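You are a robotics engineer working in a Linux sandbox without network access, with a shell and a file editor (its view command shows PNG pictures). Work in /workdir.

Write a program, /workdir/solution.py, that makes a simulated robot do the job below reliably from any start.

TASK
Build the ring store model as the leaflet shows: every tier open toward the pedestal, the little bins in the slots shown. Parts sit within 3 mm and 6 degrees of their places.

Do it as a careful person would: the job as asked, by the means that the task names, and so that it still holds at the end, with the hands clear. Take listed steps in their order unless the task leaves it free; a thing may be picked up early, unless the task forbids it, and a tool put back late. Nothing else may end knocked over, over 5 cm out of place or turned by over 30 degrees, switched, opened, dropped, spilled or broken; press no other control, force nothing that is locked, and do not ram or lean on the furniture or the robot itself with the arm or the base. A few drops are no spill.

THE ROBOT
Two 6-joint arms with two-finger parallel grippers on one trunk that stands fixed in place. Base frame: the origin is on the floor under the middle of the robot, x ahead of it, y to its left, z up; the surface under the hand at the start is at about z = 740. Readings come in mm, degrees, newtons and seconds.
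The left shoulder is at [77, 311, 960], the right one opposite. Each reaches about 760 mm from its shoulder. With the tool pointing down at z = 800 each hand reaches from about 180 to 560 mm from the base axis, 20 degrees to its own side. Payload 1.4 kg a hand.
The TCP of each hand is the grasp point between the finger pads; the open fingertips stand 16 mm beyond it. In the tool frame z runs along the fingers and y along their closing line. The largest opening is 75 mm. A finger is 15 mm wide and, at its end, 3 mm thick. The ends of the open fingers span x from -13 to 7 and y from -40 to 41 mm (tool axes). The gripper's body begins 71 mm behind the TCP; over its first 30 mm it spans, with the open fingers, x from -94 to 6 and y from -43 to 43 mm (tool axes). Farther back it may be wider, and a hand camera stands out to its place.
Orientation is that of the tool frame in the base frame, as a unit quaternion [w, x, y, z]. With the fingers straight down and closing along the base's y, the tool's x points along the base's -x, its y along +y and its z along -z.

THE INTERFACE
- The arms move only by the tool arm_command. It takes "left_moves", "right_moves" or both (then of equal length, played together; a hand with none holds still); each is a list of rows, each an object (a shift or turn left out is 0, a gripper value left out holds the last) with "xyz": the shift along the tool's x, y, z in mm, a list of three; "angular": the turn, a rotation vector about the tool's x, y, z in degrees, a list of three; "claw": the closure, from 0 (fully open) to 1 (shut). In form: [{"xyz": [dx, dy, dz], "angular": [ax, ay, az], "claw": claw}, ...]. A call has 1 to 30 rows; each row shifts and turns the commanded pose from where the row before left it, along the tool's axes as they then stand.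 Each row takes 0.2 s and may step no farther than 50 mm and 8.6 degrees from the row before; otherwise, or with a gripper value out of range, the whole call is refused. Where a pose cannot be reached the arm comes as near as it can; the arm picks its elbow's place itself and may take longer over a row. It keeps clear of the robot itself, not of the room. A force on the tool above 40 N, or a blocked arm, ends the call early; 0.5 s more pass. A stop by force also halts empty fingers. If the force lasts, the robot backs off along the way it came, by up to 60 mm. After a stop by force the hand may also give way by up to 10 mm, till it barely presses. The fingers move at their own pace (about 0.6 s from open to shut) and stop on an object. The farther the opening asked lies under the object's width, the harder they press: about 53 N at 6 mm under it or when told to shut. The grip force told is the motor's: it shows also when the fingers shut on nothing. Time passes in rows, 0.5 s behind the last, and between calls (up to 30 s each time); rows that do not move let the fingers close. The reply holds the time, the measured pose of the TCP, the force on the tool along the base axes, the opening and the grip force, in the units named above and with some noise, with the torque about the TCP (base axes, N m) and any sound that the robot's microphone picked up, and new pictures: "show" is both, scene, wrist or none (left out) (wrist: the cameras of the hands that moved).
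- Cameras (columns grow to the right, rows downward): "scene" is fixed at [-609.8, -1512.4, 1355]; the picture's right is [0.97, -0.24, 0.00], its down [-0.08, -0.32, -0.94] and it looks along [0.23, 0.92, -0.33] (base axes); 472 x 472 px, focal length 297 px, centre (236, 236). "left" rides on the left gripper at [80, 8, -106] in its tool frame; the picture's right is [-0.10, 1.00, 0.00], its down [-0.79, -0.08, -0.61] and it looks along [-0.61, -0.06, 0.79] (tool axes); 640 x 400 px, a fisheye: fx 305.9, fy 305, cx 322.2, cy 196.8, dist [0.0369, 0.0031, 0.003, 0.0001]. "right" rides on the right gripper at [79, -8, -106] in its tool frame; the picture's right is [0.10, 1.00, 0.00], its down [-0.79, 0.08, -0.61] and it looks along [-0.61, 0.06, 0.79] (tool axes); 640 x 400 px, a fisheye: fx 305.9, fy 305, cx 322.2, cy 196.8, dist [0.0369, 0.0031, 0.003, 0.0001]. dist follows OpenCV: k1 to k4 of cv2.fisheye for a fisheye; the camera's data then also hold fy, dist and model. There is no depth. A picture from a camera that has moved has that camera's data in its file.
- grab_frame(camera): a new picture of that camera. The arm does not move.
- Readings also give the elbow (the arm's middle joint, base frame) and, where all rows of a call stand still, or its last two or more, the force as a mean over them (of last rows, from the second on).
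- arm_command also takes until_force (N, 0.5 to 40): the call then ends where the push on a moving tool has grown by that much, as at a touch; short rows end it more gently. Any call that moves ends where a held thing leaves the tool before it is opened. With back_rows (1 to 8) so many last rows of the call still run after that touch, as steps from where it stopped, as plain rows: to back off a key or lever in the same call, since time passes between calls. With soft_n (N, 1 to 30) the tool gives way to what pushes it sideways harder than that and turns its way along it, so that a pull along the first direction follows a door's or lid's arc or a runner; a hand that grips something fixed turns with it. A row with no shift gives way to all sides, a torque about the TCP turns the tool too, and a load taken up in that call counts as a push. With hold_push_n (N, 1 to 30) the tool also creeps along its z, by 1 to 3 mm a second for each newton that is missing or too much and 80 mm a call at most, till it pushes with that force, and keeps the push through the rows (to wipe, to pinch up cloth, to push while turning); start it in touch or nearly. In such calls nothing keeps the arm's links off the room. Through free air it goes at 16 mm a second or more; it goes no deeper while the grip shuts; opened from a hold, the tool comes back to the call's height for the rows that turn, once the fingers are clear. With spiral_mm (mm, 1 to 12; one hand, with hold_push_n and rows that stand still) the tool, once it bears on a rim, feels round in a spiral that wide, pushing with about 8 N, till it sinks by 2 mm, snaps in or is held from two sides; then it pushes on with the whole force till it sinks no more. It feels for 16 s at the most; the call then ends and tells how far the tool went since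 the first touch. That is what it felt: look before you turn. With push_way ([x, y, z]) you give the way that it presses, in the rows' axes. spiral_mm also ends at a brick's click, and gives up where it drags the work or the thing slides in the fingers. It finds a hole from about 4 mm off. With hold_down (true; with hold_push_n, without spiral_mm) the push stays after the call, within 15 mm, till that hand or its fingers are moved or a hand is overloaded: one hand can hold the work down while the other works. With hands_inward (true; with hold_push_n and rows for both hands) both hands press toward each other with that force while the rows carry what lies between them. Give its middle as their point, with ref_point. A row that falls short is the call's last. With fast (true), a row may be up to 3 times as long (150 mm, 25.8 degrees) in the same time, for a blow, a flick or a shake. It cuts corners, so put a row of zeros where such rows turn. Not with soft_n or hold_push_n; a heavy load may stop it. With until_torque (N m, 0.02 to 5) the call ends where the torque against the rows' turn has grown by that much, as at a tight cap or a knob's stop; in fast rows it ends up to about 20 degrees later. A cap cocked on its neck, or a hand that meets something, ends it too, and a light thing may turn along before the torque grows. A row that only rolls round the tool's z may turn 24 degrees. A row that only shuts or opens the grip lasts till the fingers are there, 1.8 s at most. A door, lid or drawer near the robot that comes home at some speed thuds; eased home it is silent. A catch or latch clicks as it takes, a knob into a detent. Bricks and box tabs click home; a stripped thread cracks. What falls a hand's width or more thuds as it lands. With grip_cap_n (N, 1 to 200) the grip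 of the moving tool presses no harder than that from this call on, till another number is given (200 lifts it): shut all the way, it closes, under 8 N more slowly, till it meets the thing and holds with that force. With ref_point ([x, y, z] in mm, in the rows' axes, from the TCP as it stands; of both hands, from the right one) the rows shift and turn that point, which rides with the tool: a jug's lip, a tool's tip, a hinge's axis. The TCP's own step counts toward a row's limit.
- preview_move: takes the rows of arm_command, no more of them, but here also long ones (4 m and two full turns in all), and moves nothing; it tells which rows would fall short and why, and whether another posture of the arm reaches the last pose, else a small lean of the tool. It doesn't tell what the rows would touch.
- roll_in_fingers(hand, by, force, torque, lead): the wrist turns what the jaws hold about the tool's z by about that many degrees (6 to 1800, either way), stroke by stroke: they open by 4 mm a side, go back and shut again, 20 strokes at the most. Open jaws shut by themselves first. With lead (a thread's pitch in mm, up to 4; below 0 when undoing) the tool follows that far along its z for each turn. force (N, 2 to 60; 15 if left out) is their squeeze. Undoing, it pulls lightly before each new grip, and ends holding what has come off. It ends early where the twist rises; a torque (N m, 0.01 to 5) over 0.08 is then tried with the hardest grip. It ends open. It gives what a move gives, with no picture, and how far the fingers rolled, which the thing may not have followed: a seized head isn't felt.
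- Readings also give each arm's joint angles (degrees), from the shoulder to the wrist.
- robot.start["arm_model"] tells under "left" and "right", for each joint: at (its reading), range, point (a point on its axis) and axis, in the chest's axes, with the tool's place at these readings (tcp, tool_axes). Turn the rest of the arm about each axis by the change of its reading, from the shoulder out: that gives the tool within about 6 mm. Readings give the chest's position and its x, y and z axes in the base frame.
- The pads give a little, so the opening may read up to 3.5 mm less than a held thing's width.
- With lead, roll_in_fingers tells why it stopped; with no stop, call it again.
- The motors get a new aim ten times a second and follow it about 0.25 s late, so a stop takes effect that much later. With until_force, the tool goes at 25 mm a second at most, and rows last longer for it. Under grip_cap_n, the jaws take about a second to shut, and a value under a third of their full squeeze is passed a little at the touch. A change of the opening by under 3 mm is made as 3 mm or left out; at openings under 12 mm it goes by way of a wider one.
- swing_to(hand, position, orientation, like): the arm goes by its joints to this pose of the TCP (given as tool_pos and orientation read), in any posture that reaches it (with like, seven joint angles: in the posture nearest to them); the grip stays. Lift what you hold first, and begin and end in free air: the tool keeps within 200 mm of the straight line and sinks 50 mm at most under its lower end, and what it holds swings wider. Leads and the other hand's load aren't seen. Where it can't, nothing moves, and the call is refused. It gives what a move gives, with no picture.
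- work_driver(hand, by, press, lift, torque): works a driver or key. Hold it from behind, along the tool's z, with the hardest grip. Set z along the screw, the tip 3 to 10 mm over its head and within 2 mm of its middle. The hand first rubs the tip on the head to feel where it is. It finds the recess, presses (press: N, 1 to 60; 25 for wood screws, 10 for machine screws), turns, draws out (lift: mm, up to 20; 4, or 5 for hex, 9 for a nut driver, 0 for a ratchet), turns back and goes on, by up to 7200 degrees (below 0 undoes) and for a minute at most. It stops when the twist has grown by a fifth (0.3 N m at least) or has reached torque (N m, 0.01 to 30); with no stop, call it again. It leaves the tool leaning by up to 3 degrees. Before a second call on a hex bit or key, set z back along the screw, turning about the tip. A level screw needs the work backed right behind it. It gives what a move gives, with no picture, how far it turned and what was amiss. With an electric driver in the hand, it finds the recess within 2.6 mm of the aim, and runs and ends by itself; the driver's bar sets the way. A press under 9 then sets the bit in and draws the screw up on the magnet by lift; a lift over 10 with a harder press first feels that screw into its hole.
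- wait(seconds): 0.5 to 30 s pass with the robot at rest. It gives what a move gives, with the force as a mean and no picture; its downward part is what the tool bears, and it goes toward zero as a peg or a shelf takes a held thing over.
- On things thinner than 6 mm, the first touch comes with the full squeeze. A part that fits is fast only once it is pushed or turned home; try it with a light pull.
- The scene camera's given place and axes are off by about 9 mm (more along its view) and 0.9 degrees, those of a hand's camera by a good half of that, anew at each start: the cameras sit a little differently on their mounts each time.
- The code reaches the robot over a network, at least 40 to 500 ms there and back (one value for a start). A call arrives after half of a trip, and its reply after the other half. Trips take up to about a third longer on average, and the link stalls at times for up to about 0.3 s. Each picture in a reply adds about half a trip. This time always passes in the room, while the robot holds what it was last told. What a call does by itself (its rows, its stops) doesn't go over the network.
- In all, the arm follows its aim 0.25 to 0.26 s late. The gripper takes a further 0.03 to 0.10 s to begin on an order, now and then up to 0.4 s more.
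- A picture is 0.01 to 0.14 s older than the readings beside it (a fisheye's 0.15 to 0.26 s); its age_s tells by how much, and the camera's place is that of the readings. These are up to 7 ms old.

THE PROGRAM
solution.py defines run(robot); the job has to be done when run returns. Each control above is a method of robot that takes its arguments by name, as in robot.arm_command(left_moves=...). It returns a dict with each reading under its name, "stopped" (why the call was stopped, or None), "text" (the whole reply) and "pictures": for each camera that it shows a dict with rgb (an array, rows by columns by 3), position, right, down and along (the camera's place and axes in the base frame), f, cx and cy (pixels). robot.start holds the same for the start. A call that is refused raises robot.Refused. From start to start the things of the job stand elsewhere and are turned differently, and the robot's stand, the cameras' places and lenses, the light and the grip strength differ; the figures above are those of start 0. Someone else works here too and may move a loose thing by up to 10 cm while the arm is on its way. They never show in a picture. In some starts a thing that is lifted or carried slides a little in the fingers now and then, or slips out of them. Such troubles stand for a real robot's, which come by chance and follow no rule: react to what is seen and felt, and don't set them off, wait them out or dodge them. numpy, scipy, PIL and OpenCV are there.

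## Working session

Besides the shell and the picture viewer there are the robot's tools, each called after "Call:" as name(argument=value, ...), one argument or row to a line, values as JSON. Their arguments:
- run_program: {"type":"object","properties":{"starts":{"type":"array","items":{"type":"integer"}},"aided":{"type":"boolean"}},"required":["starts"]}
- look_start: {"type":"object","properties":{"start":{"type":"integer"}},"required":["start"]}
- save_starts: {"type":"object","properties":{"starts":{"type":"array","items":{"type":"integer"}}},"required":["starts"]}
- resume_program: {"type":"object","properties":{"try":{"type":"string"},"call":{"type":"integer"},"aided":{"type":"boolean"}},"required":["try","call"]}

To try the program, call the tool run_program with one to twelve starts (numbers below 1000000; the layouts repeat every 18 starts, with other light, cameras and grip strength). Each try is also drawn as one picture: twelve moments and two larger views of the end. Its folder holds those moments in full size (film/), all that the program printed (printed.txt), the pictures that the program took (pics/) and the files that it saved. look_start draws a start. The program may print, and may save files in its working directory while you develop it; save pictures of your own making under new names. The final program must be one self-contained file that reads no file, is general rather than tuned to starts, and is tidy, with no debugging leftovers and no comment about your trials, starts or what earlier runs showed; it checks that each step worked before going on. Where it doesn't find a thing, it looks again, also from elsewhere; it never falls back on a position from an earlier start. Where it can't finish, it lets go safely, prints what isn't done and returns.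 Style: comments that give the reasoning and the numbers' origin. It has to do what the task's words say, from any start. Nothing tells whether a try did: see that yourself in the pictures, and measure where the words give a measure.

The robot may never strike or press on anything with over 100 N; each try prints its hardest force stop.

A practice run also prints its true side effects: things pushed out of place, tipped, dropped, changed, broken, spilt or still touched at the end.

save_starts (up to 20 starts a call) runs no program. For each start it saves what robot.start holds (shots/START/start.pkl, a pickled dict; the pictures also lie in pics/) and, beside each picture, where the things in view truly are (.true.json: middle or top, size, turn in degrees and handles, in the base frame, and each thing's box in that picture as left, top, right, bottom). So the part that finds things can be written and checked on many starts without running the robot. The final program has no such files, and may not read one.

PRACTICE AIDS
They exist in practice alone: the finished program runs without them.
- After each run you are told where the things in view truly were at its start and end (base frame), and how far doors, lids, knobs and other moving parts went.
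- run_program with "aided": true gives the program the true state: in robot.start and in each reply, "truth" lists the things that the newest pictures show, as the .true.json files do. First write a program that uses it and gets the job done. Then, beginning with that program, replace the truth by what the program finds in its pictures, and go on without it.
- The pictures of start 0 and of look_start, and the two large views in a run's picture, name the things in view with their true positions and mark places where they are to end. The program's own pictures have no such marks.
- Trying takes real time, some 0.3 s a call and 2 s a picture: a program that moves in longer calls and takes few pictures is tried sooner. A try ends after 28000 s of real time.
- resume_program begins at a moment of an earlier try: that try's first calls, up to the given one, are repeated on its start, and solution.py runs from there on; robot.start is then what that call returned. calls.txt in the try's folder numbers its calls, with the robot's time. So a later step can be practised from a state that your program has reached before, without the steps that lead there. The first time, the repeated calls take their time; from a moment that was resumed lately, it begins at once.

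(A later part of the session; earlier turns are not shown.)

```bash
cd /workdir && cat src/30_vision.py src/40_arm.py
```

```text
# ---------------------------------------------------------------------------
# Pictures, and fitting the shapes' edges to them
# ---------------------------------------------------------------------------

# Weights of red, green and blue that bring out each colour and leave grey at zero.
TINTS = {"blue": (-0.5, -0.5, 1), "orange": (1, -0.8, -0.2), "yellow": (-0.7, 1.7, -1)}


class Picture:
    """A hand camera's fisheye picture, with the arm's state when it was taken."""

    def __init__(self, arm):
        data = arm.reply["pictures"][arm.name]
        self.arm, self.q, self.lag = arm, arm.q, arm.aim - arm.q
        self.pose = arm.camera_pose(self.q, self.lag, arm.errors)
        self.cover = [finger_shape(round(arm.width)), HAND_BODY]
        self.focal = np.array([data["f"], data["fy"]])
        self.centre = np.array([data["cx"], data["cy"]])
        self.dist = np.asarray(data["dist"])
        self.rgb = cv2.GaussianBlur(np.asarray(data["rgb"], np.float32), (0, 0), 0.6)
        # Most of a picture is plain, so the smaller steps between neighbours measure its grain.
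        steps = np.diff(cv2.blur(self.rgb[:200, 100:-100], (1, 3)), axis=1)
        self.grain = max(np.percentile(np.sqrt((steps ** 2).mean(2)), 35), 0.3)

    @property
    def hand(self):
        return self.pose @ inverse(self.arm.eye)

    def bulge(self, angle):
        a, (k1, k2, k3, k4) = angle * angle, self.dist
        return 1 + a * (k1 + a * (k2 + a * (k3 + a * k4)))

    def project(self, points):
        seen = apply(inverse(self.pose), points)
        off = np.hypot(seen[..., 0], seen[..., 1]) + 1e-9
        angle = np.arctan2(off, seen[..., 2])
        return self.centre + self.focal * seen[..., :2] * (angle * self.bulge(angle) / off)[..., None]

    def inside(self, pixels):
        height, width = self.rgb.shape[:2]
        u, v = pixels[..., 0], pixels[..., 1]
        # The lens's circle of 345 px cuts off the corners.
        return ((u > 4) & (u < width - 5) & (v > 4) & (v < height - 5)
                & (np.linalg.norm(pixels - self.centre, axis=-1) < 335))

    def sample(self, pixels):
        pixels = pixels.astype(np.float32)
        return cv2.remap(self.rgb, pixels[..., 0], pixels[..., 1], cv2.INTER_LINEAR, borderMode=cv2.BORDER_REPLICATE)

    def shows(self, points, others=()):
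        """Which points lie in the picture and behind neither the hand nor the others."""
        shown = self.inside(self.project(points))
        if not shown.any():
            return shown
        # Only things near the bundle of rays need a closer look.
        eye, middle = self.pose[:3, 3], points[shown].mean(0)
        spread, way = np.linalg.norm(points[shown] - middle, axis=1).max(), middle - eye
        for shape, T in [*((shape, self.hand) for shape in self.cover), *others]:
            to = apply(T, shape.centre) - eye
            off = to - way * min(max(to @ way / (way @ way), 0), 1)
            if off @ off > (spread + shape.radius) ** 2:
                continue
            back = inverse(T)
            shown[shown] = ~shape.hides(apply(back, eye), apply(back, points[shown]), 0.6)
        return shown

    @lru_cache(maxsize=22)      # of 2 MB each
    def lines(self, tint, blur):
        """The picture's edges in one tint, as vectors at twice their angle, so that clutter cancels when blurred."""
        light = self.rgb.mean(2) + 10
        if tint == "grey":
            shade, faint = np.log(light), 0.02
        else:
            shade, faint = self.rgb @ np.float32(TINTS[tint]) / light, 0.03
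            shade = (shade - np.median(shade) - 0.05).clip(0)
        down, right = np.gradient(cv2.GaussianBlur(shade, (0, 0), 0.7))
        noise = self.grain / cv2.blur(light, (9, 9))
        vectors = np.dstack([down * down - right * right, -2 * down * right])
        vectors /= (down * down + right * right + faint ** 2 + noise ** 2)[..., None]
        return cv2.GaussianBlur(vectors, (0, 0), blur)


class Edges:
    """The edge points of placed shapes (pairs of shape and pose) that a picture should show."""

    def __init__(self, picture, items, others=()):
        found = []
        for n, (shape, T) in enumerate(items):
            i, outward = shape.showing(apply(inverse(T), picture.pose[:3, 3]))
            keep = picture.shows(apply(T, shape.points[i] + 0.25 * outward), [*items[:n], *items[n + 1:], *others])
            i, R = i[keep], T[:3, :3].T
            found.append((apply(T, shape.points[i]), shape.tangents[i] @ R, outward[keep] @ R, shape.kinds[i]))
        self.picture = picture
        self.points, self.tangents, outward, self.kinds = map(np.concatenate, zip(*found))
        self.pixels = picture.project(self.points)
        self.along = unit(picture.project(self.points + 0.2 * self.tangents) - self.pixels)
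        across = self.along[:, ::-1] * [-1, 1]
        out = np.sum((picture.project(self.points + 0.2 * outward) - self.pixels) * across, 1)
        self.across = across * np.where(out < 0, -1, 1)[:, None]

    def __len__(self):
        return len(self.points)

    def peaks(self, reach):
        """Across each edge point, every half pixel within reach: where an edge lies and how strong it is."""
        offsets = np.arange(-reach - 2.5, reach + 2.6, 0.5)
        line = self.pixels[:, None] + offsets[None, :, None] * self.across[:, None]
        profile = sum(self.picture.sample(line + a * self.along[:, None]) for a in (-1.5, 0, 1.5)) / 3
        step = profile[:, 5:-3] - profile[:, 3:-5]
        y = profile @ np.float32([0.7, 0.7, -1.1])
        ridge = (y[:, 3:-5] + y[:, 4:-4] + y[:, 5:-3]) / 3 - (y[:, :-8] + y[:, 8:]) / 2
        kinds = self.kinds[:, None]
        strength = np.where(kinds == YELLOW, ridge, np.where(kinds == BLUE, (step[..., 0] - step[..., 2]) / 2,
                                                             np.sqrt((step * step).mean(2)))).clip(0)
        a, b, c = strength[:, :-2], strength[:, 1:-1], strength[:, 2:]
        peak = (b > a) & (b >= c)
        where = offsets[5:-5] + np.where(peak, 0.25 * (a - c) / np.minimum(a - 2 * b + c, -1e-6), 0)
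        b = np.where(peak, b, 0)
        # A peak counts as far as it stands out of the grain and compares with the strongest near it.
        worth = b ** 2 / (b ** 2 + (4 * self.picture.grain) ** 2) * np.sqrt(b / (b.max(1, keepdims=True) + 1e-6))
        return where, worth

    def match(self, tint):
        """How well edges of the right direction lie at the points: 0 in clutter, 1 at best."""
        if len(self) < 12:
            return 0.0
        found = cv2.remap(self.picture.lines(tint, 0.7), self.pixels[None].astype(np.float32), None, cv2.INTER_LINEAR)[0]
        u, v = self.along.T
        return float(np.mean(found[:, 0] * (u * u - v * v) + found[:, 1] * 2 * u * v))

    def slopes(self, frame):
        """Pixels across each edge per mm and degree that the shapes move in the frame's axes."""
        G = np.stack([np.sum((self.picture.project(self.points + 0.05 * axis) - self.pixels) * self.across, 1)
                      for axis in frame[:3, :3].T], 1) / 0.05
        return np.hstack([G, np.cross(apply(inverse(frame), self.points), G) * RAD])


Fit = namedtuple("Fit", "move score count information")


def track(picture, items, others, frame, slack, reaches=(6, 3, 2)):
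    """Moves the items as one body onto the picture's edges.

    `slack` is how far they may be off (mm and degrees, in the frame's axes).
    The score is the share of their edge points that the picture confirms.
    """
    prior = np.diag(1 / np.asarray(slack, float) ** 2)
    x, move = np.zeros(6), np.eye(4)
    for reach in reaches:
        edges = Edges(picture, [(shape, move @ T) for shape, T in items], others)
        if len(edges) < 12:
            return Fit(np.eye(4), 0.0, 0, np.zeros((6, 6)))
        where, worth = edges.peaks(reach)
        J, step = edges.slopes(frame @ shift(*x[:3])), np.zeros(6)
        for width in np.geomspace(reach / 2, max(reach / 5, 0.6), 8):
            miss = where - (J @ step)[:, None]
            share = worth * np.exp(-0.5 * (miss / width) ** 2)
            total = share.sum(1)
            miss = (share * miss).sum(1) / (total + 1e-9)
            weight = total / (total + 0.15) / (2 * width) ** 2
            information = (J.T * weight) @ J
            step += np.linalg.solve(information + prior, (J.T * weight) @ miss - prior @ (x + step))
        x += step
        move = frame @ from_vector(x) @ inverse(frame)
    return Fit(move, float(np.mean(total / (total + 0.15))), len(edges), information)


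def search(picture, items, others, frame, spans, steps):
    """The best move of the items on a grid of small shifts and turns; tracking alone can lock onto a wrong edge."""
    edges = Edges(picture, items, others)
    if len(edges) < 12:
        return np.eye(4), 0.0
    grid = np.stack(np.meshgrid(*[np.arange(-a, a + 1e-6, b) for a, b in zip(spans, steps)]), -1).reshape(-1, 6)
    some = slice(None, None, 1 + len(edges) // 250)
    offsets = grid.astype(np.float32) @ edges.slopes(frame)[some].T.astype(np.float32)
    reach = int(min(np.abs(offsets).max() + 3, 45))
    worth = edges.peaks(reach)[1][some].astype(np.float32)
    table = np.minimum(6 * cv2.GaussianBlur(worth, (0, 0), 2.4, sigmaY=0.01), 1)
    table -= 0.5 * table.mean(1, keepdims=True)
    columns = np.clip(np.rint((offsets + reach) * 2).astype(int), 0, table.shape[1] - 1)
    scores = table[np.arange(len(table)), columns].mean(1)
    return frame @ from_vector(grid[scores.argmax()]) @ inverse(frame), float(scores.max())


# ---------------------------------------------------------------------------
# The arms
# ---------------------------------------------------------------------------

# Link lengths and joint ranges are those of robot.start["arm_model"]; its third joint is fixed.
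SIDES = {"left": 1, "right": -1}
UPPER_ARM, FOREARM, FOREARM_BEND = 264.0, np.hypot(245, 60), np.arctan2(60, 245) / RAD
JOINT_LOW = np.array([-148, -88, 2, -88, 2, -118.0])
JOINT_HIGH = np.array([173, 118, 175, 88, 178, 118.0])
LEAST_BEND = 11     # degrees; the elbow is only stretched so far where nothing else reaches
WRIST_TO_TCP = np.array([44, 0, 166.3])
CAMERA_MOUNTS = {"left": from_vector([79.39, 8.05, -106.06, -28.47, -31.33, 91.73]),
                 "right": from_vector([79.48, -7.88, -107.52, -30.59, -27.7, 81.06])}
OPEN = 75.0
# Degrees by which friction keeps each joint behind its command (measured in free air).
FRICTION_LAG = np.array([0.3, 1.2, 0.75, 0.65, 0.57, 0.6])
RUN_IN = np.array([0.6, 1.2, 1.2, 1.2, 0.8, 0.8])       # degrees of travel after which a joint slides steadily
SHOULDER = np.eye(6)[1]
HAND_BODY = Shape([box(-102, 13, -63, 63, -95, -54)], spacing=50)


def arm_frames(side, q):
    """Poses of the elbow, the wrist and the tool at these joint angles (or at each of a stack)."""
    q = np.moveaxis(q, -1, 0)
    shoulder = shift(60, 300 * side, 960) @ rot(2, -side * q[0]) @ shift(20, 0, 0) @ rot(1, q[1])
    elbow = shoulder @ shift(0, 0, UPPER_ARM) @ rot(1, q[2] - 90)
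    wrist = elbow @ shift(245, 0, 60) @ rot(1, q[3])
    flange = wrist @ shift(74, 0, 0) @ rot(2, side * (q[4] - 90)) @ rot(0, -side * q[5]) @ rot(1, 90)
    return elbow, wrist, flange @ shift(*WRIST_TO_TCP)


def tool_pose(side, q):
    return arm_frames(side, q)[2]


def joint_angles(side, T):
    """Joint angles (elbow up) for one tool pose or a stack of them; NaN out of reach."""
    R = T[..., :3, :3]
    x, y, z = np.moveaxis(T[..., :3, 3] - R @ WRIST_TO_TCP - [60, 300 * side, 960], -1, 0)
    turn = np.arctan2(y, x)
    c, s = np.cos(turn), np.sin(turn)

    def in_arm_plane(v):
        return c * v[..., 0] + s * v[..., 1], c * v[..., 1] - s * v[..., 0], v[..., 2]

    (zx, zy, zz), (_, yy, _), (_, xy, _) = (in_arm_plane(R[..., :, k]) for k in (2, 1, 0))
    dip, swing, roll = np.arctan2(-zz, zx), np.arcsin(np.clip(zy, -1, 1)), np.arctan2(xy, yy)
    out, up = np.hypot(x, y) - 20 - 74 * np.cos(dip), z + 74 * np.sin(dip)
    span = np.hypot(out, up)
    with np.errstate(invalid="ignore"):
        elbow = np.arccos((UPPER_ARM ** 2 + FOREARM ** 2 - span ** 2) / (2 * UPPER_ARM * FOREARM))
        rise = np.arccos((UPPER_ARM ** 2 + span ** 2 - FOREARM ** 2) / (2 * UPPER_ARM * span))
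    q1, q2 = 90 - (np.arctan2(up, out) + rise) / RAD, 180 - elbow / RAD + FOREARM_BEND
    return np.stack([-side * turn / RAD, q1, q2, dip / RAD - q1 - q2 + 90, 90 + side * swing / RAD,
                     -side * roll / RAD], -1)


def joint_room(q, bend=20):
    """Degrees left to the nearest joint limit; the stretched elbow counts as one, `bend` degrees early."""
    room = np.minimum(q - JOINT_LOW, JOINT_HIGH - q).min(-1)
    return np.nan_to_num(np.minimum(room, q[..., 2] - FOREARM_BEND - bend), nan=-99)


def hand_down(yaw, pitch=0.0, roll=0.0):
    """Fingers down, the camera on the side opposite to yaw; a pitch swings the camera down."""
    return rot(2, yaw) @ rot(1, -pitch) @ rot(0, roll) @ rot(1, 180)


class Setback(Exception):
    """A step went wrong in a way that another try may mend."""


class Failed(Exception):
    """The job cannot be finished."""


class Arm:
    """One arm, with a model of where its hand truly is.

    `errors` holds the joints' zero offsets (6), the share of a joint's lag behind
    its command that the link lags again (6), the camera's mount (6) and the
    shoulder's seat (6). `eye` is the camera's pose as seen from the fingers.
    """

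    def __init__(self, robot, name):
        self.robot, self.name, self.side = robot, name, SIDES[name]
        self.errors = np.zeros(24)
        self.eye = CAMERA_MOUNTS[name]
        self.sag = np.zeros(6)      # the part of each joint's lag that is the same both ways
        self.doubt = 4.0            # the variance of that, relative to a single reading's
        self.way = np.ones(6)       # the direction in which each joint ended the last run-in
        self.load = self.grasp = self.held = None       # the thing in the fingers, and its pose in the hand's frame
        self.holds = []             # that pose as it has been seen so far
        self.origin = None          # where on the table that thing came from
        self.read(robot.start)
        self.aim = self.q.copy()

    def read(self, reply):
        # Joint angles come in tenths of a degree; the tool's place, in tenths of a mm, refines them.
        q = np.delete(np.array(reply[self.name + "_joint angles"], float), 2)
        place = tool_pose(self.side, q)[:3, 3]
        J = np.array([tool_pose(self.side, q + 0.01 * e)[:3, 3] - place for e in np.eye(6)]).T / 0.01
        miss = reply[self.name + "_tool_pos"] - place
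        self.q = q + J.T @ np.linalg.solve(J @ J.T + 4 * np.eye(3), miss)
        self.width = reply[self.name + "_gripper_width"]
        self.force = np.array(reply[self.name + "_contact_force"])
        self.reply = reply

    def seat(self, errors):
        middle = shift(60, 300 * self.side, 920)
        return middle @ from_vector(errors[18:]) @ inverse(middle)

    def camera_pose(self, q, lag, errors):
        tool = tool_pose(self.side, q + errors[:6] + errors[6:12] * lag)
        return self.seat(errors) @ tool @ CAMERA_MOUNTS[self.name] @ from_vector(errors[12:18])

    def hand_at(self, q):
        return self.camera_pose(q, 0, self.errors) @ inverse(self.eye)

    @property
    def links(self):
        """The joint readings that would put the links where they are if no joint lagged."""
        return self.q + self.errors[6:12] * (self.aim - self.q)

    @property
    def hand(self):
        return self.hand_at(self.links)

    def joints_for(self, hand):
        """Readings at which the hand truly has this pose (or each of a stack)."""
        mount = CAMERA_MOUNTS[self.name] @ from_vector(self.errors[12:18])
        tool = inverse(self.seat(self.errors)) @ hand @ self.eye @ inverse(mount)
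        return joint_angles(self.side, tool) - self.errors[:6]

    def command(self, aims, opening=None, look=False, **options):
        """Sends the arm through these joint aims, a row each; `look` takes a picture at the end."""
        aims, rows, last = np.clip(aims, JOINT_LOW + 0.2, JOINT_HIGH - 0.2), [], tool_pose(self.side, self.aim)
        for aim in aims:
            pose = tool_pose(self.side, aim)
            step = to_vector(inverse(last) @ pose)
            rows.append({"xyz": step[:3].tolist(), "angular": step[3:].tolist()})
            last = pose
        if opening is not None:
            rows[0]["claw"] = float(np.clip(1 - opening / OPEN, 0, 1))
        # A picture is up to 0.26 s old, so the arm first stands still for two rows.
        rows += [{"xyz": [0, 0, 0]}] * 2 * look
        for i in range(0, len(rows), 30):
            if look and i + 30 >= len(rows):
                options["show"] = "wrist"
            self.read(self.robot.arm_command(**{self.name + "_moves": rows[i:i + 30]}, **options))
            if self.reply["stopped"] or "out of reach" in self.reply["text"]:
                why = self.reply["stopped"] or "a pose was out of reach"
                self.swing(self.q)
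                raise Setback(f"the {self.name} arm fell short: {why}")
        self.aim = aims[-1]
        return Picture(self) if look else None

    def swing(self, q):
        """Rows count from the commanded pose, which is not known at the start or after a stop; a swing sets it."""
        T = tool_pose(self.side, q)
        x, y, z, w = Rotation.from_matrix(T[:3, :3]).as_quat()
        self.aim = q.copy()
        self.read(self.robot.swing_to(hand=self.name, position=T[:3, 3].tolist(), orientation=[w, x, y, z],
                                      like=np.insert(self.q, 2, 0).tolist()))

    def grip(self, opening, **options):
        return self.command([self.aim], opening, **options)

    def lead(self, way):
        """How far ahead of each link its joint must be commanded to keep it moving this way."""
        return (self.sag + way * FRICTION_LAG) * (1 - self.errors[6:12])

    def leading(self, path, pace):
        """Aims along a path of joint readings at `pace` mm a row, each joint's command leading by its lag."""
        aims, q, aim = [], self.links, self.aim
        for goal in path:
            step = np.abs(goal - q)
            reach = np.linalg.norm(tool_pose(self.side, goal)[:3, 3] - tool_pose(self.side, q)[:3, 3])
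            count = int(np.ceil(max(reach / pace, step.sum() / (0.25 * pace + 1), step.max() / (0.12 * pace + 1), 1)))
            lead = np.where(step > 0.03, self.lead(np.sign(goal - q)), aim - q)
            aims += [q + (goal - q) * (k + 1) / count + lead for k in range(count)]
            q, aim = goal, aims[-1]
        return aims

    def follow(self, path, pace=40.0, **options):
        self.doubt += np.abs(path[-1] - self.q).max() / 8       # the sag changes with the posture
        return self.command(self.split(self.leading(path, pace)), **options)

    def split(self, aims):
        """Adds aims wherever a row would pass the limits of 50 mm and 8.6 degrees."""
        out, last = [], self.aim
        for aim in aims:
            step = to_vector(inverse(tool_pose(self.side, last)) @ tool_pose(self.side, aim))
            count = int(max(np.linalg.norm(step[:3]) / 46, np.linalg.norm(step[3:]) / 8)) + 1
            out += [last + (aim - last) * (k + 1) / count for k in range(count)]
            last = aim
        return out

    def sunk(self, q, depth):
        """Joint readings at which the shoulder alone has taken the hand down by so many mm."""
        return q + SHOULDER * depth / (self.hand_at(q) - self.hand_at(q + SHOULDER))[2, 3]

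    def column(self, hand, rise, step):
        """Joint readings from a hand pose straight up; where the arm's reach ends, the shoulder alone goes on."""
        heights, step = np.linspace(0, rise, int(np.ceil(abs(rise) / step)) + 1, retstep=True)
        path = self.joints_for(np.array([raised(hand, height) for height in heights]))
        if joint_room(path[0], LEAST_BEND) < -8:
            raise Setback(f"the {self.name} arm does not reach there")
        straight = np.logical_and.accumulate(joint_room(path) > 0).sum()
        for i in range(max(straight, 1), len(path)):
            path[i] = self.sunk(path[i - 1], -step)
        return path

    def lift(self, rise, **options):
        return self.follow(self.column(self.hand, rise, 8)[1:], 8, **options)

    def run_in(self, goal, rise):
        """Comes down to a pose from `rise` mm above it.

        Friction makes a joint's resting place depend on the side it came from, so every
        joint is first taken back far enough to arrive the way it will go on further down.
        """
        path = self.column(goal, rise, 4)[::-1]
        travel = path[-1] - path[0]
        onward = np.nan_to_num(self.joints_for(raised(goal, -30)) - path[-1])
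        self.way = np.where(np.abs(onward) > 0.25, np.sign(onward), self.way)
        self.way[1] = 1     # the shoulder always arrives sinking, so that going back lifts the hand
        back = self.way * np.maximum(RUN_IN - self.way * travel, 0)
        path -= back * np.linspace(1, -0.5, len(path)).clip(0)[:, None]
        aims = self.leading([path[0]], 15.0)[:-1] + [path[0] + self.lead(-self.way)] * 2
        aims += list(path + self.lead(self.way))
        self.command(self.split(aims + aims[-1:] * 4))      # the joints creep on for about a second
        # They also stick and slip, so that one reading of their lag counts only in part.
        gain = self.doubt / (self.doubt + 1)
        self.sag += gain * (self.aim - self.q - self.sag - self.way * FRICTION_LAG)
        self.doubt = gain + 0.12

    def line_up(self, goal, rise, within, points=np.zeros((1, 3))):
        """Runs in to a pose in free air until the readings put these points of the hand within so many mm sideways."""
        for attempt in range(10):
            self.run_in(goal, 14 if attempt else rise)
            high = self.hand[2, 3] - goal[2, 3]
            misses = apply(self.hand_at(self.sunk(self.links, high)), points) - apply(goal, points)
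            if np.linalg.norm(misses[:, :2], axis=1).max() < within * (1 + attempt / 10) and abs(high) < 4:
                return

    def go_on(self, step, rows, **options):
        """Moves the joints on from a run-in. They keep their lead, so those that stand still are not jolted."""
        return self.command(self.split([self.aim + step * (k + 1) / rows for k in range(rows)]), **options)

    def lower(self, depth, **options):
        """Goes straight down from a run-in, as nearly as the shoulder can without turning back."""
        step = self.joints_for(raised(self.hand, -depth)) - self.links
        step[1] = max(step[1], 0)
        step *= depth / (self.hand - self.hand_at(self.links + step))[2, 3]
        return self.go_on(step, int(depth / 5) + 1, **options)

    def sink(self, depth, **options):
        """Goes down from a run-in by the shoulder alone: along an arc, but one that friction cannot alter."""
        return self.go_on(self.sunk(self.links, depth) - self.links, int(depth / 3) + 1, **options)
```

```bash
cd /workdir && cat src/50_find.py
```

```text
# ---------------------------------------------------------------------------
# Finding things on the table
# ---------------------------------------------------------------------------

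# For each kind: the tint in which it stands out, the grid (mm) and the turns that are tried.
Looks = namedtuple("Looks", "tint step yaws least")
LOOKS = {"base": Looks("yellow", 12, np.arange(0, 360, 6), 0.25),
         "leaflet": Looks("grey", 6, np.arange(-15, 15.1, 1.5), 0.35),
         "bin": Looks("blue", 5, np.arange(0, 180, 12), 0.45),
         "beam": Looks("orange", 10, np.arange(0, 360, 6), 0.42),
         "figure": Looks("orange", 5, np.arange(0, 360, 12), 0.28),
         "tier": Looks("grey", 4, np.arange(0, 360, 9), 0.25),
         "sign": Looks("grey", 4, np.arange(0, 180, 9), 0.45),
         "pedestal": Looks("grey", 3, np.zeros(1), 0.35)}
LOOKS = {kind: LOOKS.get(kind) or LOOKS[rest.part]._replace(yaws=np.arange(0, 360, 9)) for kind, rest in RESTS.items()}


@lru_cache(maxsize=None)
def outlines(kind, elevation):
    """For views from every 10 degrees round a shape: 90 of the edge points that show."""
    shape, rows = SHAPES[kind], []
    for azimuth in range(0, 360, 10):
        i = shape.showing(shape.centre + (rot(2, azimuth) @ rot(1, -elevation))[:3, 0] * 300)[0]
        if kind == "base":
            i = i[shape.kinds[i] == YELLOW]
        rows.append(i[np.linspace(0, len(i) - 1, 90).astype(int)] if len(i) else np.zeros(90, int))
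    return np.array(rows)


def sweep(picture, kind, spots, yaws):
    """How well the picture's edges fit the kind standing at each spot and turned by each yaw."""
    shape, looks, eye = SHAPES[kind], LOOKS[kind], picture.pose[:3, 3]
    lines = picture.lines(looks.tint, 0.4 * looks.step)
    turns = np.array([rot(2, yaw)[:3, :3].T for yaw in yaws])
    scores = np.zeros((len(spots), len(yaws)))
    # Within a tile of 10 by 10 spots, the picture of each point moves in proportion.
    tiles = np.unique((spots - spots.min(0)) // (10 * looks.step), axis=0, return_inverse=True)[1].ravel()
    for tile in range(tiles.max() + 1):
        middle = spots[tiles == tile].mean(0)
        x, y, z = unit(eye - middle - [0, 0, shape.centre[2]])
        views = outlines(kind, 15 * round(np.arcsin(z) / RAD / 15))
        i = views[np.rint((np.arctan2(y, x) / RAD - yaws) / 10).astype(int) % 36]
        points = shape.points[i] @ turns + middle
        pixels = picture.project(points)
        u, v = np.moveaxis(unit(picture.project(points + shape.tangents[i] @ turns) - pixels), -1, 0)
        expected = np.stack([u * u - v * v, 2 * u * v], -1)
        # Edges along the commonest direction and the rest must both fit, else the table's edge would do.
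        along = np.sum(expected * unit(expected.mean(1, keepdims=True)), -1, keepdims=True) > 0
        weights = [expected * part / (part.sum(1, keepdims=True) + 1) for part in (along, ~along)]
        weights = np.stack(weights, -1).reshape(len(yaws), -1, 2).astype(np.float32)
        slopes = np.stack([picture.project(points + axis) - pixels for axis in np.eye(3)[:2]]).reshape(2, -1)
        where = (spots[tiles == tile] - middle)[:, :2].astype(np.float32) @ slopes.astype(np.float32)
        where += pixels.ravel().astype(np.float32)
        found = cv2.remap(lines, where.reshape(len(where), -1, 2), None, cv2.INTER_NEAREST)
        both = found.reshape(len(where), len(yaws), -1).transpose(1, 0, 2) @ weights
        scores[tiles == tile] = np.sqrt(both.clip(0).prod(-1)).T
    return scores


def grid(low, high, step, z):
    x, y = np.meshgrid(*[np.arange(a, b + 1e-6, step) for a, b in zip(low, high)])
    return np.stack([x.ravel(), y.ravel(), np.full(x.size, z)], 1)


def guesses(picture, kind, spots, yaws, count):
    """The best distinct poses of a sweep, with their scores."""
    scores, found = sweep(picture, kind, spots, yaws), []
    step, period = LOOKS[kind].step, SYMMETRY.get(kind, 360)
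    for _ in range(count):
        i, j = np.unravel_index(scores.argmax(), scores.shape)
        found.append((scores[i, j], upright(*spots[i], yaws[j])))
        near = np.linalg.norm(spots - spots[i], axis=1) < 4.5 * step
        scores[np.ix_(near, np.abs(wrap(yaws - yaws[j], period)) < 25)] = -1
    return found


def match(picture, kind, pose, others):
    tint = "grey" if RESTS[kind].part in ("base", "figure") else LOOKS[kind].tint
    return Edges(picture, [(SHAPES[kind], pose)], others).match(tint)


class Sighting:
    """A thing fitted to one picture, starting within `off` mm of where it is."""

    def __init__(self, picture, kind, pose, others=(), off=5.0):
        shape, middle = SHAPES[kind], shift(*SHAPES[kind].centre)
        turn = 0.01 if kind == "pedestal" else off / shape.radius / RAD
        # Far off, it is the camera that is not yet calibrated. A fallen part may lie aslant.
        reaches, tilt = (20, 14, 9, 6, 4, 3, 2), 4 if off > 15 else 0.5 if kind == RESTS[kind].part else 3
        if off <= 15:
            spans, steps = (off, off, off / 2, 0, 0, turn), (off / 4, off / 4, off / 2, 1, 1, turn / 2)
            pose = search(picture, [(shape, pose)], others, pose @ middle, spans, steps)[0] @ pose
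            reaches = (4, 3, 2)
        fit = track(picture, [(shape, pose)], others, pose @ middle, (off, off, off, tilt, tilt, turn), reaches)
        self.picture, self.score, self.count = picture, fit.score, fit.count
        self.match = match(picture, kind, fit.move @ pose, others)
        self.seen = inverse(picture.pose) @ fit.move @ pose
        # Besides the fit's own doubt: the arm's model holds to 0.7 mm and 0.2 degrees, and
        # a shape that is 0.4 mm too large or small seems nearer or farther.
        depth = apply(inverse(self.seen @ middle), [0, 0, 0]) * 0.4 / shape.radius
        doubt = np.linalg.inv(fit.information + 1e-4 * np.eye(6)) + np.diag([0.5] * 3 + [0.04] * 3)
        doubt[:3, :3] += np.outer(depth, depth)
        self.weight = np.linalg.cholesky(np.linalg.inv(doubt)).T

    @property
    def pose(self):
        return self.picture.pose @ self.seen


class Thing:
    """A part, the base or the leaflet.

    `place` is where on the model it has been built in; `failed` lists the arms and grasps that went
    wrong where it stands; `moves` counts its moves; `lost` says that it has to be looked for again.
    """

    def __init__(self, kind, pose, sightings=()):
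        self.kind, self.pose, self.sightings = kind, pose, list(sightings)
        self.place, self.failed, self.moves, self.lost = None, [], 0, False

    @property
    def shape(self):
        return SHAPES[self.kind]

    @property
    def part(self):
        return RESTS[self.kind].part

    @property
    def loose(self):
        return self.place is None and self.kind not in ("base", "leaflet")

    @property
    def item(self):
        return self.shape, self.pose

    @property
    def match(self):
        """The sightings' mean match; a thing that few pictures confirm counts for less."""
        return sum(s.match for s in self.sightings) / (len(self.sightings) + 0.2)


# How far the entries of Arm.errors are expected to be off.
ERROR_SIZES = np.array([3.0] * 6 + [0.4] * 6 + [8.0] * 3 + [1.2] * 3 + [8.0] * 3 + [0.8] * 3)


def calibrate(arms, things, pictures):
    """Finds the arms' errors and the things' places that best explain all sightings of upright things."""
    owners, sightings = zip(*[(n, s) for n, thing in enumerate(things) for s in thing.sightings])
    cameras = [pictures.index(s.picture) for s in sightings]
    middles = np.array([shift(*things[n].shape.centre) for n in owners])
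    seen = np.array([s.seen for s in sightings]) @ middles
    weights = np.array([s.weight for s in sightings])

    @lru_cache(maxsize=8)
    def camera_poses(errors):
        errors = np.reshape(errors, (-1, 24))
        return np.array([p.arm.camera_pose(p.q, p.lag, errors[arms.index(p.arm)]) for p in pictures])

    def places(x):
        return np.array([upright(a, b, t.pose[2, 3], yaw) for t, (a, b, yaw) in zip(things, x[48:].reshape(-1, 3))])

    def misses(x):
        E = inverse(places(x)[list(owners)] @ middles) @ camera_poses(tuple(x[:48]))[cameras] @ seen
        turn = (E[:, [2, 0, 1], [1, 2, 0]] - E[:, [1, 2, 0], [2, 0, 1]]) / 2 / RAD
        miss = np.einsum("nij,nj->ni", weights, np.hstack([E[:, :3, 3], turn]))
        # A sighting that misses by far is a wrong fit; it must not pull in proportion.
        miss /= (1 + np.sum(miss ** 2, 1, keepdims=True) / 16) ** 0.3
        return np.r_[miss.ravel(), x[:48] / np.tile(ERROR_SIZES, 2)]

    start = np.r_[arms[0].errors, arms[1].errors, np.ravel([[*t.pose[:2, 3], yaw_of(t.pose)] for t in things])]
    x = least_squares(misses, start, method="lm", ftol=1e-4, x_scale="jac").x
    arms[0].errors, arms[1].errors = x[:24], x[24:48]
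    for thing, pose in zip(things, places(x)):
        thing.pose = pose
    for picture, pose in zip(pictures, camera_poses(tuple(x[:48]))):
        picture.pose = pose
    return misses(x)[:-48].reshape(-1, 6)


def sight_base(picture, built=()):
    """The base in a picture whose camera may be off by several degrees, or None. `built` is in the base's frame."""
    found = guesses(picture, "base", grid((260, -360), (660, 360), 12, PLATE_Z), LOOKS["base"].yaws, 3)
    sightings = [Sighting(picture, "base", pose, [(shape, pose @ T) for shape, T in built], 20)
                 for score, pose in found if score > 0.06]
    best = max(sightings, key=lambda s: s.score, default=None)
    # Right fits score 0.7 or more; a fit that is one tower off gets about 0.55.
    return best if best and best.score > 0.67 and best.count > 300 else None


def alike(kind, a, b, within):
    return gap(a, b) < 1.5 * within and abs(wrap(yaw_of(a) - yaw_of(b), SYMMETRY.get(kind, 360))) < 14


def clear_view(picture, kind, points, others=()):
    """Which points the picture shows from near enough and from well above; the leaflet is large and upright."""
    rays = picture.pose[:3, 3] - points
    good = (np.linalg.norm(rays, axis=1) < 550) & (unit(rays)[:, 2] > 0.4) | (kind == "leaflet")
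    good[good] = picture.shows(points[good], others)
    return good


def sight_all(pictures, kind, pose, others, off):
    """Sightings of a thing in the (at most four) pictures that show the most of it, the nearest first."""
    shape = SHAPES[kind]
    points = apply(pose, shape.points[::len(shape.points) // 40])
    ranked = sorted(((clear_view(p, kind, points, others).mean(), np.linalg.norm(p.pose[:3, 3] - pose[:3, 3]), n)
                     for n, p in enumerate(pictures)), key=lambda view: -view[0] ** 2 / view[1])
    return [Sighting(pictures[n], kind, pose, others, off) for share, _, n in ranked[:4] if share > 0.4]


def free_spots(spots, kind, known):
    """Spots where a thing of this kind could stand without running into a known one."""
    shape = SHAPES[kind]
    room = 0 if kind == "beam" else 0.8 * np.minimum(-shape.low, shape.high)[:2].min()
    for thing in known:
        local = apply(inverse(thing.pose), spots)
        outside = np.maximum(thing.shape.low - local, local - thing.shape.high)[:, :2].max(1)
        if thing.kind == "base" and (np.abs(local[:, 2]) < 1).all():
            sticker = np.linalg.norm(local[:, :2] - [STICKER_COLUMNS[1], STICKER_ROWS[1]], axis=1)
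            spots = spots[(outside < 0) & (sticker > 42)]       # its squares would pass for a tier or a bin
        elif thing.kind == "beam":      # other things can stand within its bow
            spots = spots[thing.shape.depth(local + 9 * UP) > room]
        else:
            spots = spots[outside > room]
    return spots


def candidates(kind, count, pictures, known, area):
    """Things of a kind that the pictures may show at these spots; there are at most `count` real ones."""
    shape, looks, others, proposals = SHAPES[kind], LOOKS[kind], [thing.item for thing in known], []
    # Each spot is tried in the four nearest pictures that show it.
    middles = area + shape.centre * UP
    ranges = np.array([np.where(clear_view(p, kind, middles), np.linalg.norm(middles - p.pose[:3, 3], axis=1), np.inf)
                       for p in pictures])
    for picture, near in zip(pictures, np.isfinite(ranges) & (ranges <= np.sort(ranges, 0)[:4][-1])):
        spots = area[near]
        # Only spots with edges about them are worth a sweep.
        busy = cv2.blur(np.linalg.norm(picture.lines(looks.tint, 0.4 * looks.step), axis=2), (41, 41))
        u, v = picture.project(spots + shape.centre * UP).astype(int).T
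        spots = spots[busy[v, u] > (0.05 if looks.tint == "grey" else 0.01)]
        if len(spots):
            proposals += [(*guess, picture) for guess in guesses(picture, kind, spots, looks.yaws, 3 * count + 2)]
    tried, found = [], []
    for _, pose, picture in sorted(proposals, key=lambda proposal: -proposal[0]):
        if len(tried) < 20 + 10 * count and not any(alike(kind, pose, other, looks.step) for other in tried):
            tried.append(pose)
            first = Sighting(picture, kind, pose, others, 1.2 * looks.step)
            if first.match > 0.8 * looks.least and not any(alike(kind, first.pose, t.pose, 6) for t in found):
                # A tier looks much the same when turned half round, so both ways compete.
                for turn in (0, 180) if kind == "tier" else (0,):
                    found.append(Thing(kind, levelled(first.pose @ rot(2, turn), pose[2, 3])))
                    found[-1].sightings = sight_all(pictures, kind, found[-1].pose, others, 6) or [first][turn:]
    return found


def find(kinds, count, pictures, known, low, high, levels=(TABLE_Z,)):
    """Up to `count` more things of these kinds between two corners of the table."""
    found, best = [], []
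    for kind, level in product(kinds, levels):
        area = free_spots(grid(low, high, LOOKS[kind].step, level), kind, known)
        if len(area):
            found += candidates(kind, count, pictures, known, area)
    for thing in sorted(found, key=lambda thing: -thing.match):
        apart = all(gap(thing.pose, other.pose) > 1.1 * thing.shape.radius for other in best)
        free = len(free_spots(thing.pose[None, :3, 3], thing.kind, [other for other in known if other.loose]))
        if len(best) < count and thing.match > LOOKS[thing.kind].least and apart and free:
            best.append(thing)
    return best


def calibrate_eye(arm, pictures):
    """Finds where the fingers stand before the camera; only they stay sharp in the median of the pictures.

    The camera can be some 20 mm off its nominal place along its view. Returns how well the fingers match.
    """
    picture = copy(pictures[0])
    picture.rgb, picture.cover = np.median([p.rgb for p in pictures[-12:]], 0), []
    picture.grain /= 2
    fingers, body = finger_shape(round(OPEN)), Shape([box(-102, 16, -70, 70, -95, -45)], spacing=50)
    fits = []
    for depth in range(-32, 33, 3):
        hand = picture.pose @ shift(0, 0, depth) @ inverse(CAMERA_MOUNTS[arm.name])
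        spans, steps = (18, 18, 0, 0, 0, 0), (0.75, 0.75, 1, 1, 1, 1)
        hand = search(picture, [(fingers, hand)], [(body, hand)], picture.pose, spans, steps)[0] @ hand
        for reaches in (4, 3), (3, 2):
            hand = track(picture, [(fingers, hand)], [(body, hand)], hand, [3] * 3 + [0.2] * 3, reaches).move @ hand
        fits.append((Edges(picture, [(fingers, hand)], [(body, hand)]).match("grey"), hand))
    best, hand = max(fits, key=lambda fit: fit[0])
    arm.eye = inverse(hand) @ picture.pose
    return best


def read_bin_plan(sightings):
    """The sticker's blue squares by level and tower, or None if no picture shows them all."""
    squares = np.array([[x, y, 0] for y in STICKER_ROWS for x in STICKER_COLUMNS])
    shades = []
    for sighting in sightings:
        points = apply(sighting.pose, squares)
        if clear_view(sighting.picture, "base", points).all():
            rgb = sighting.picture.sample(sighting.picture.project(points)[None])[0]
            shades.append(rgb @ TINTS["blue"] / (rgb.mean(1) + 10))
    # Blue squares have a shade of 0.7 or more, white ones stay under 0.15 in any light.
    return (np.median(shades, 0) > 0.35).reshape(3, 3) if shades else None
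```

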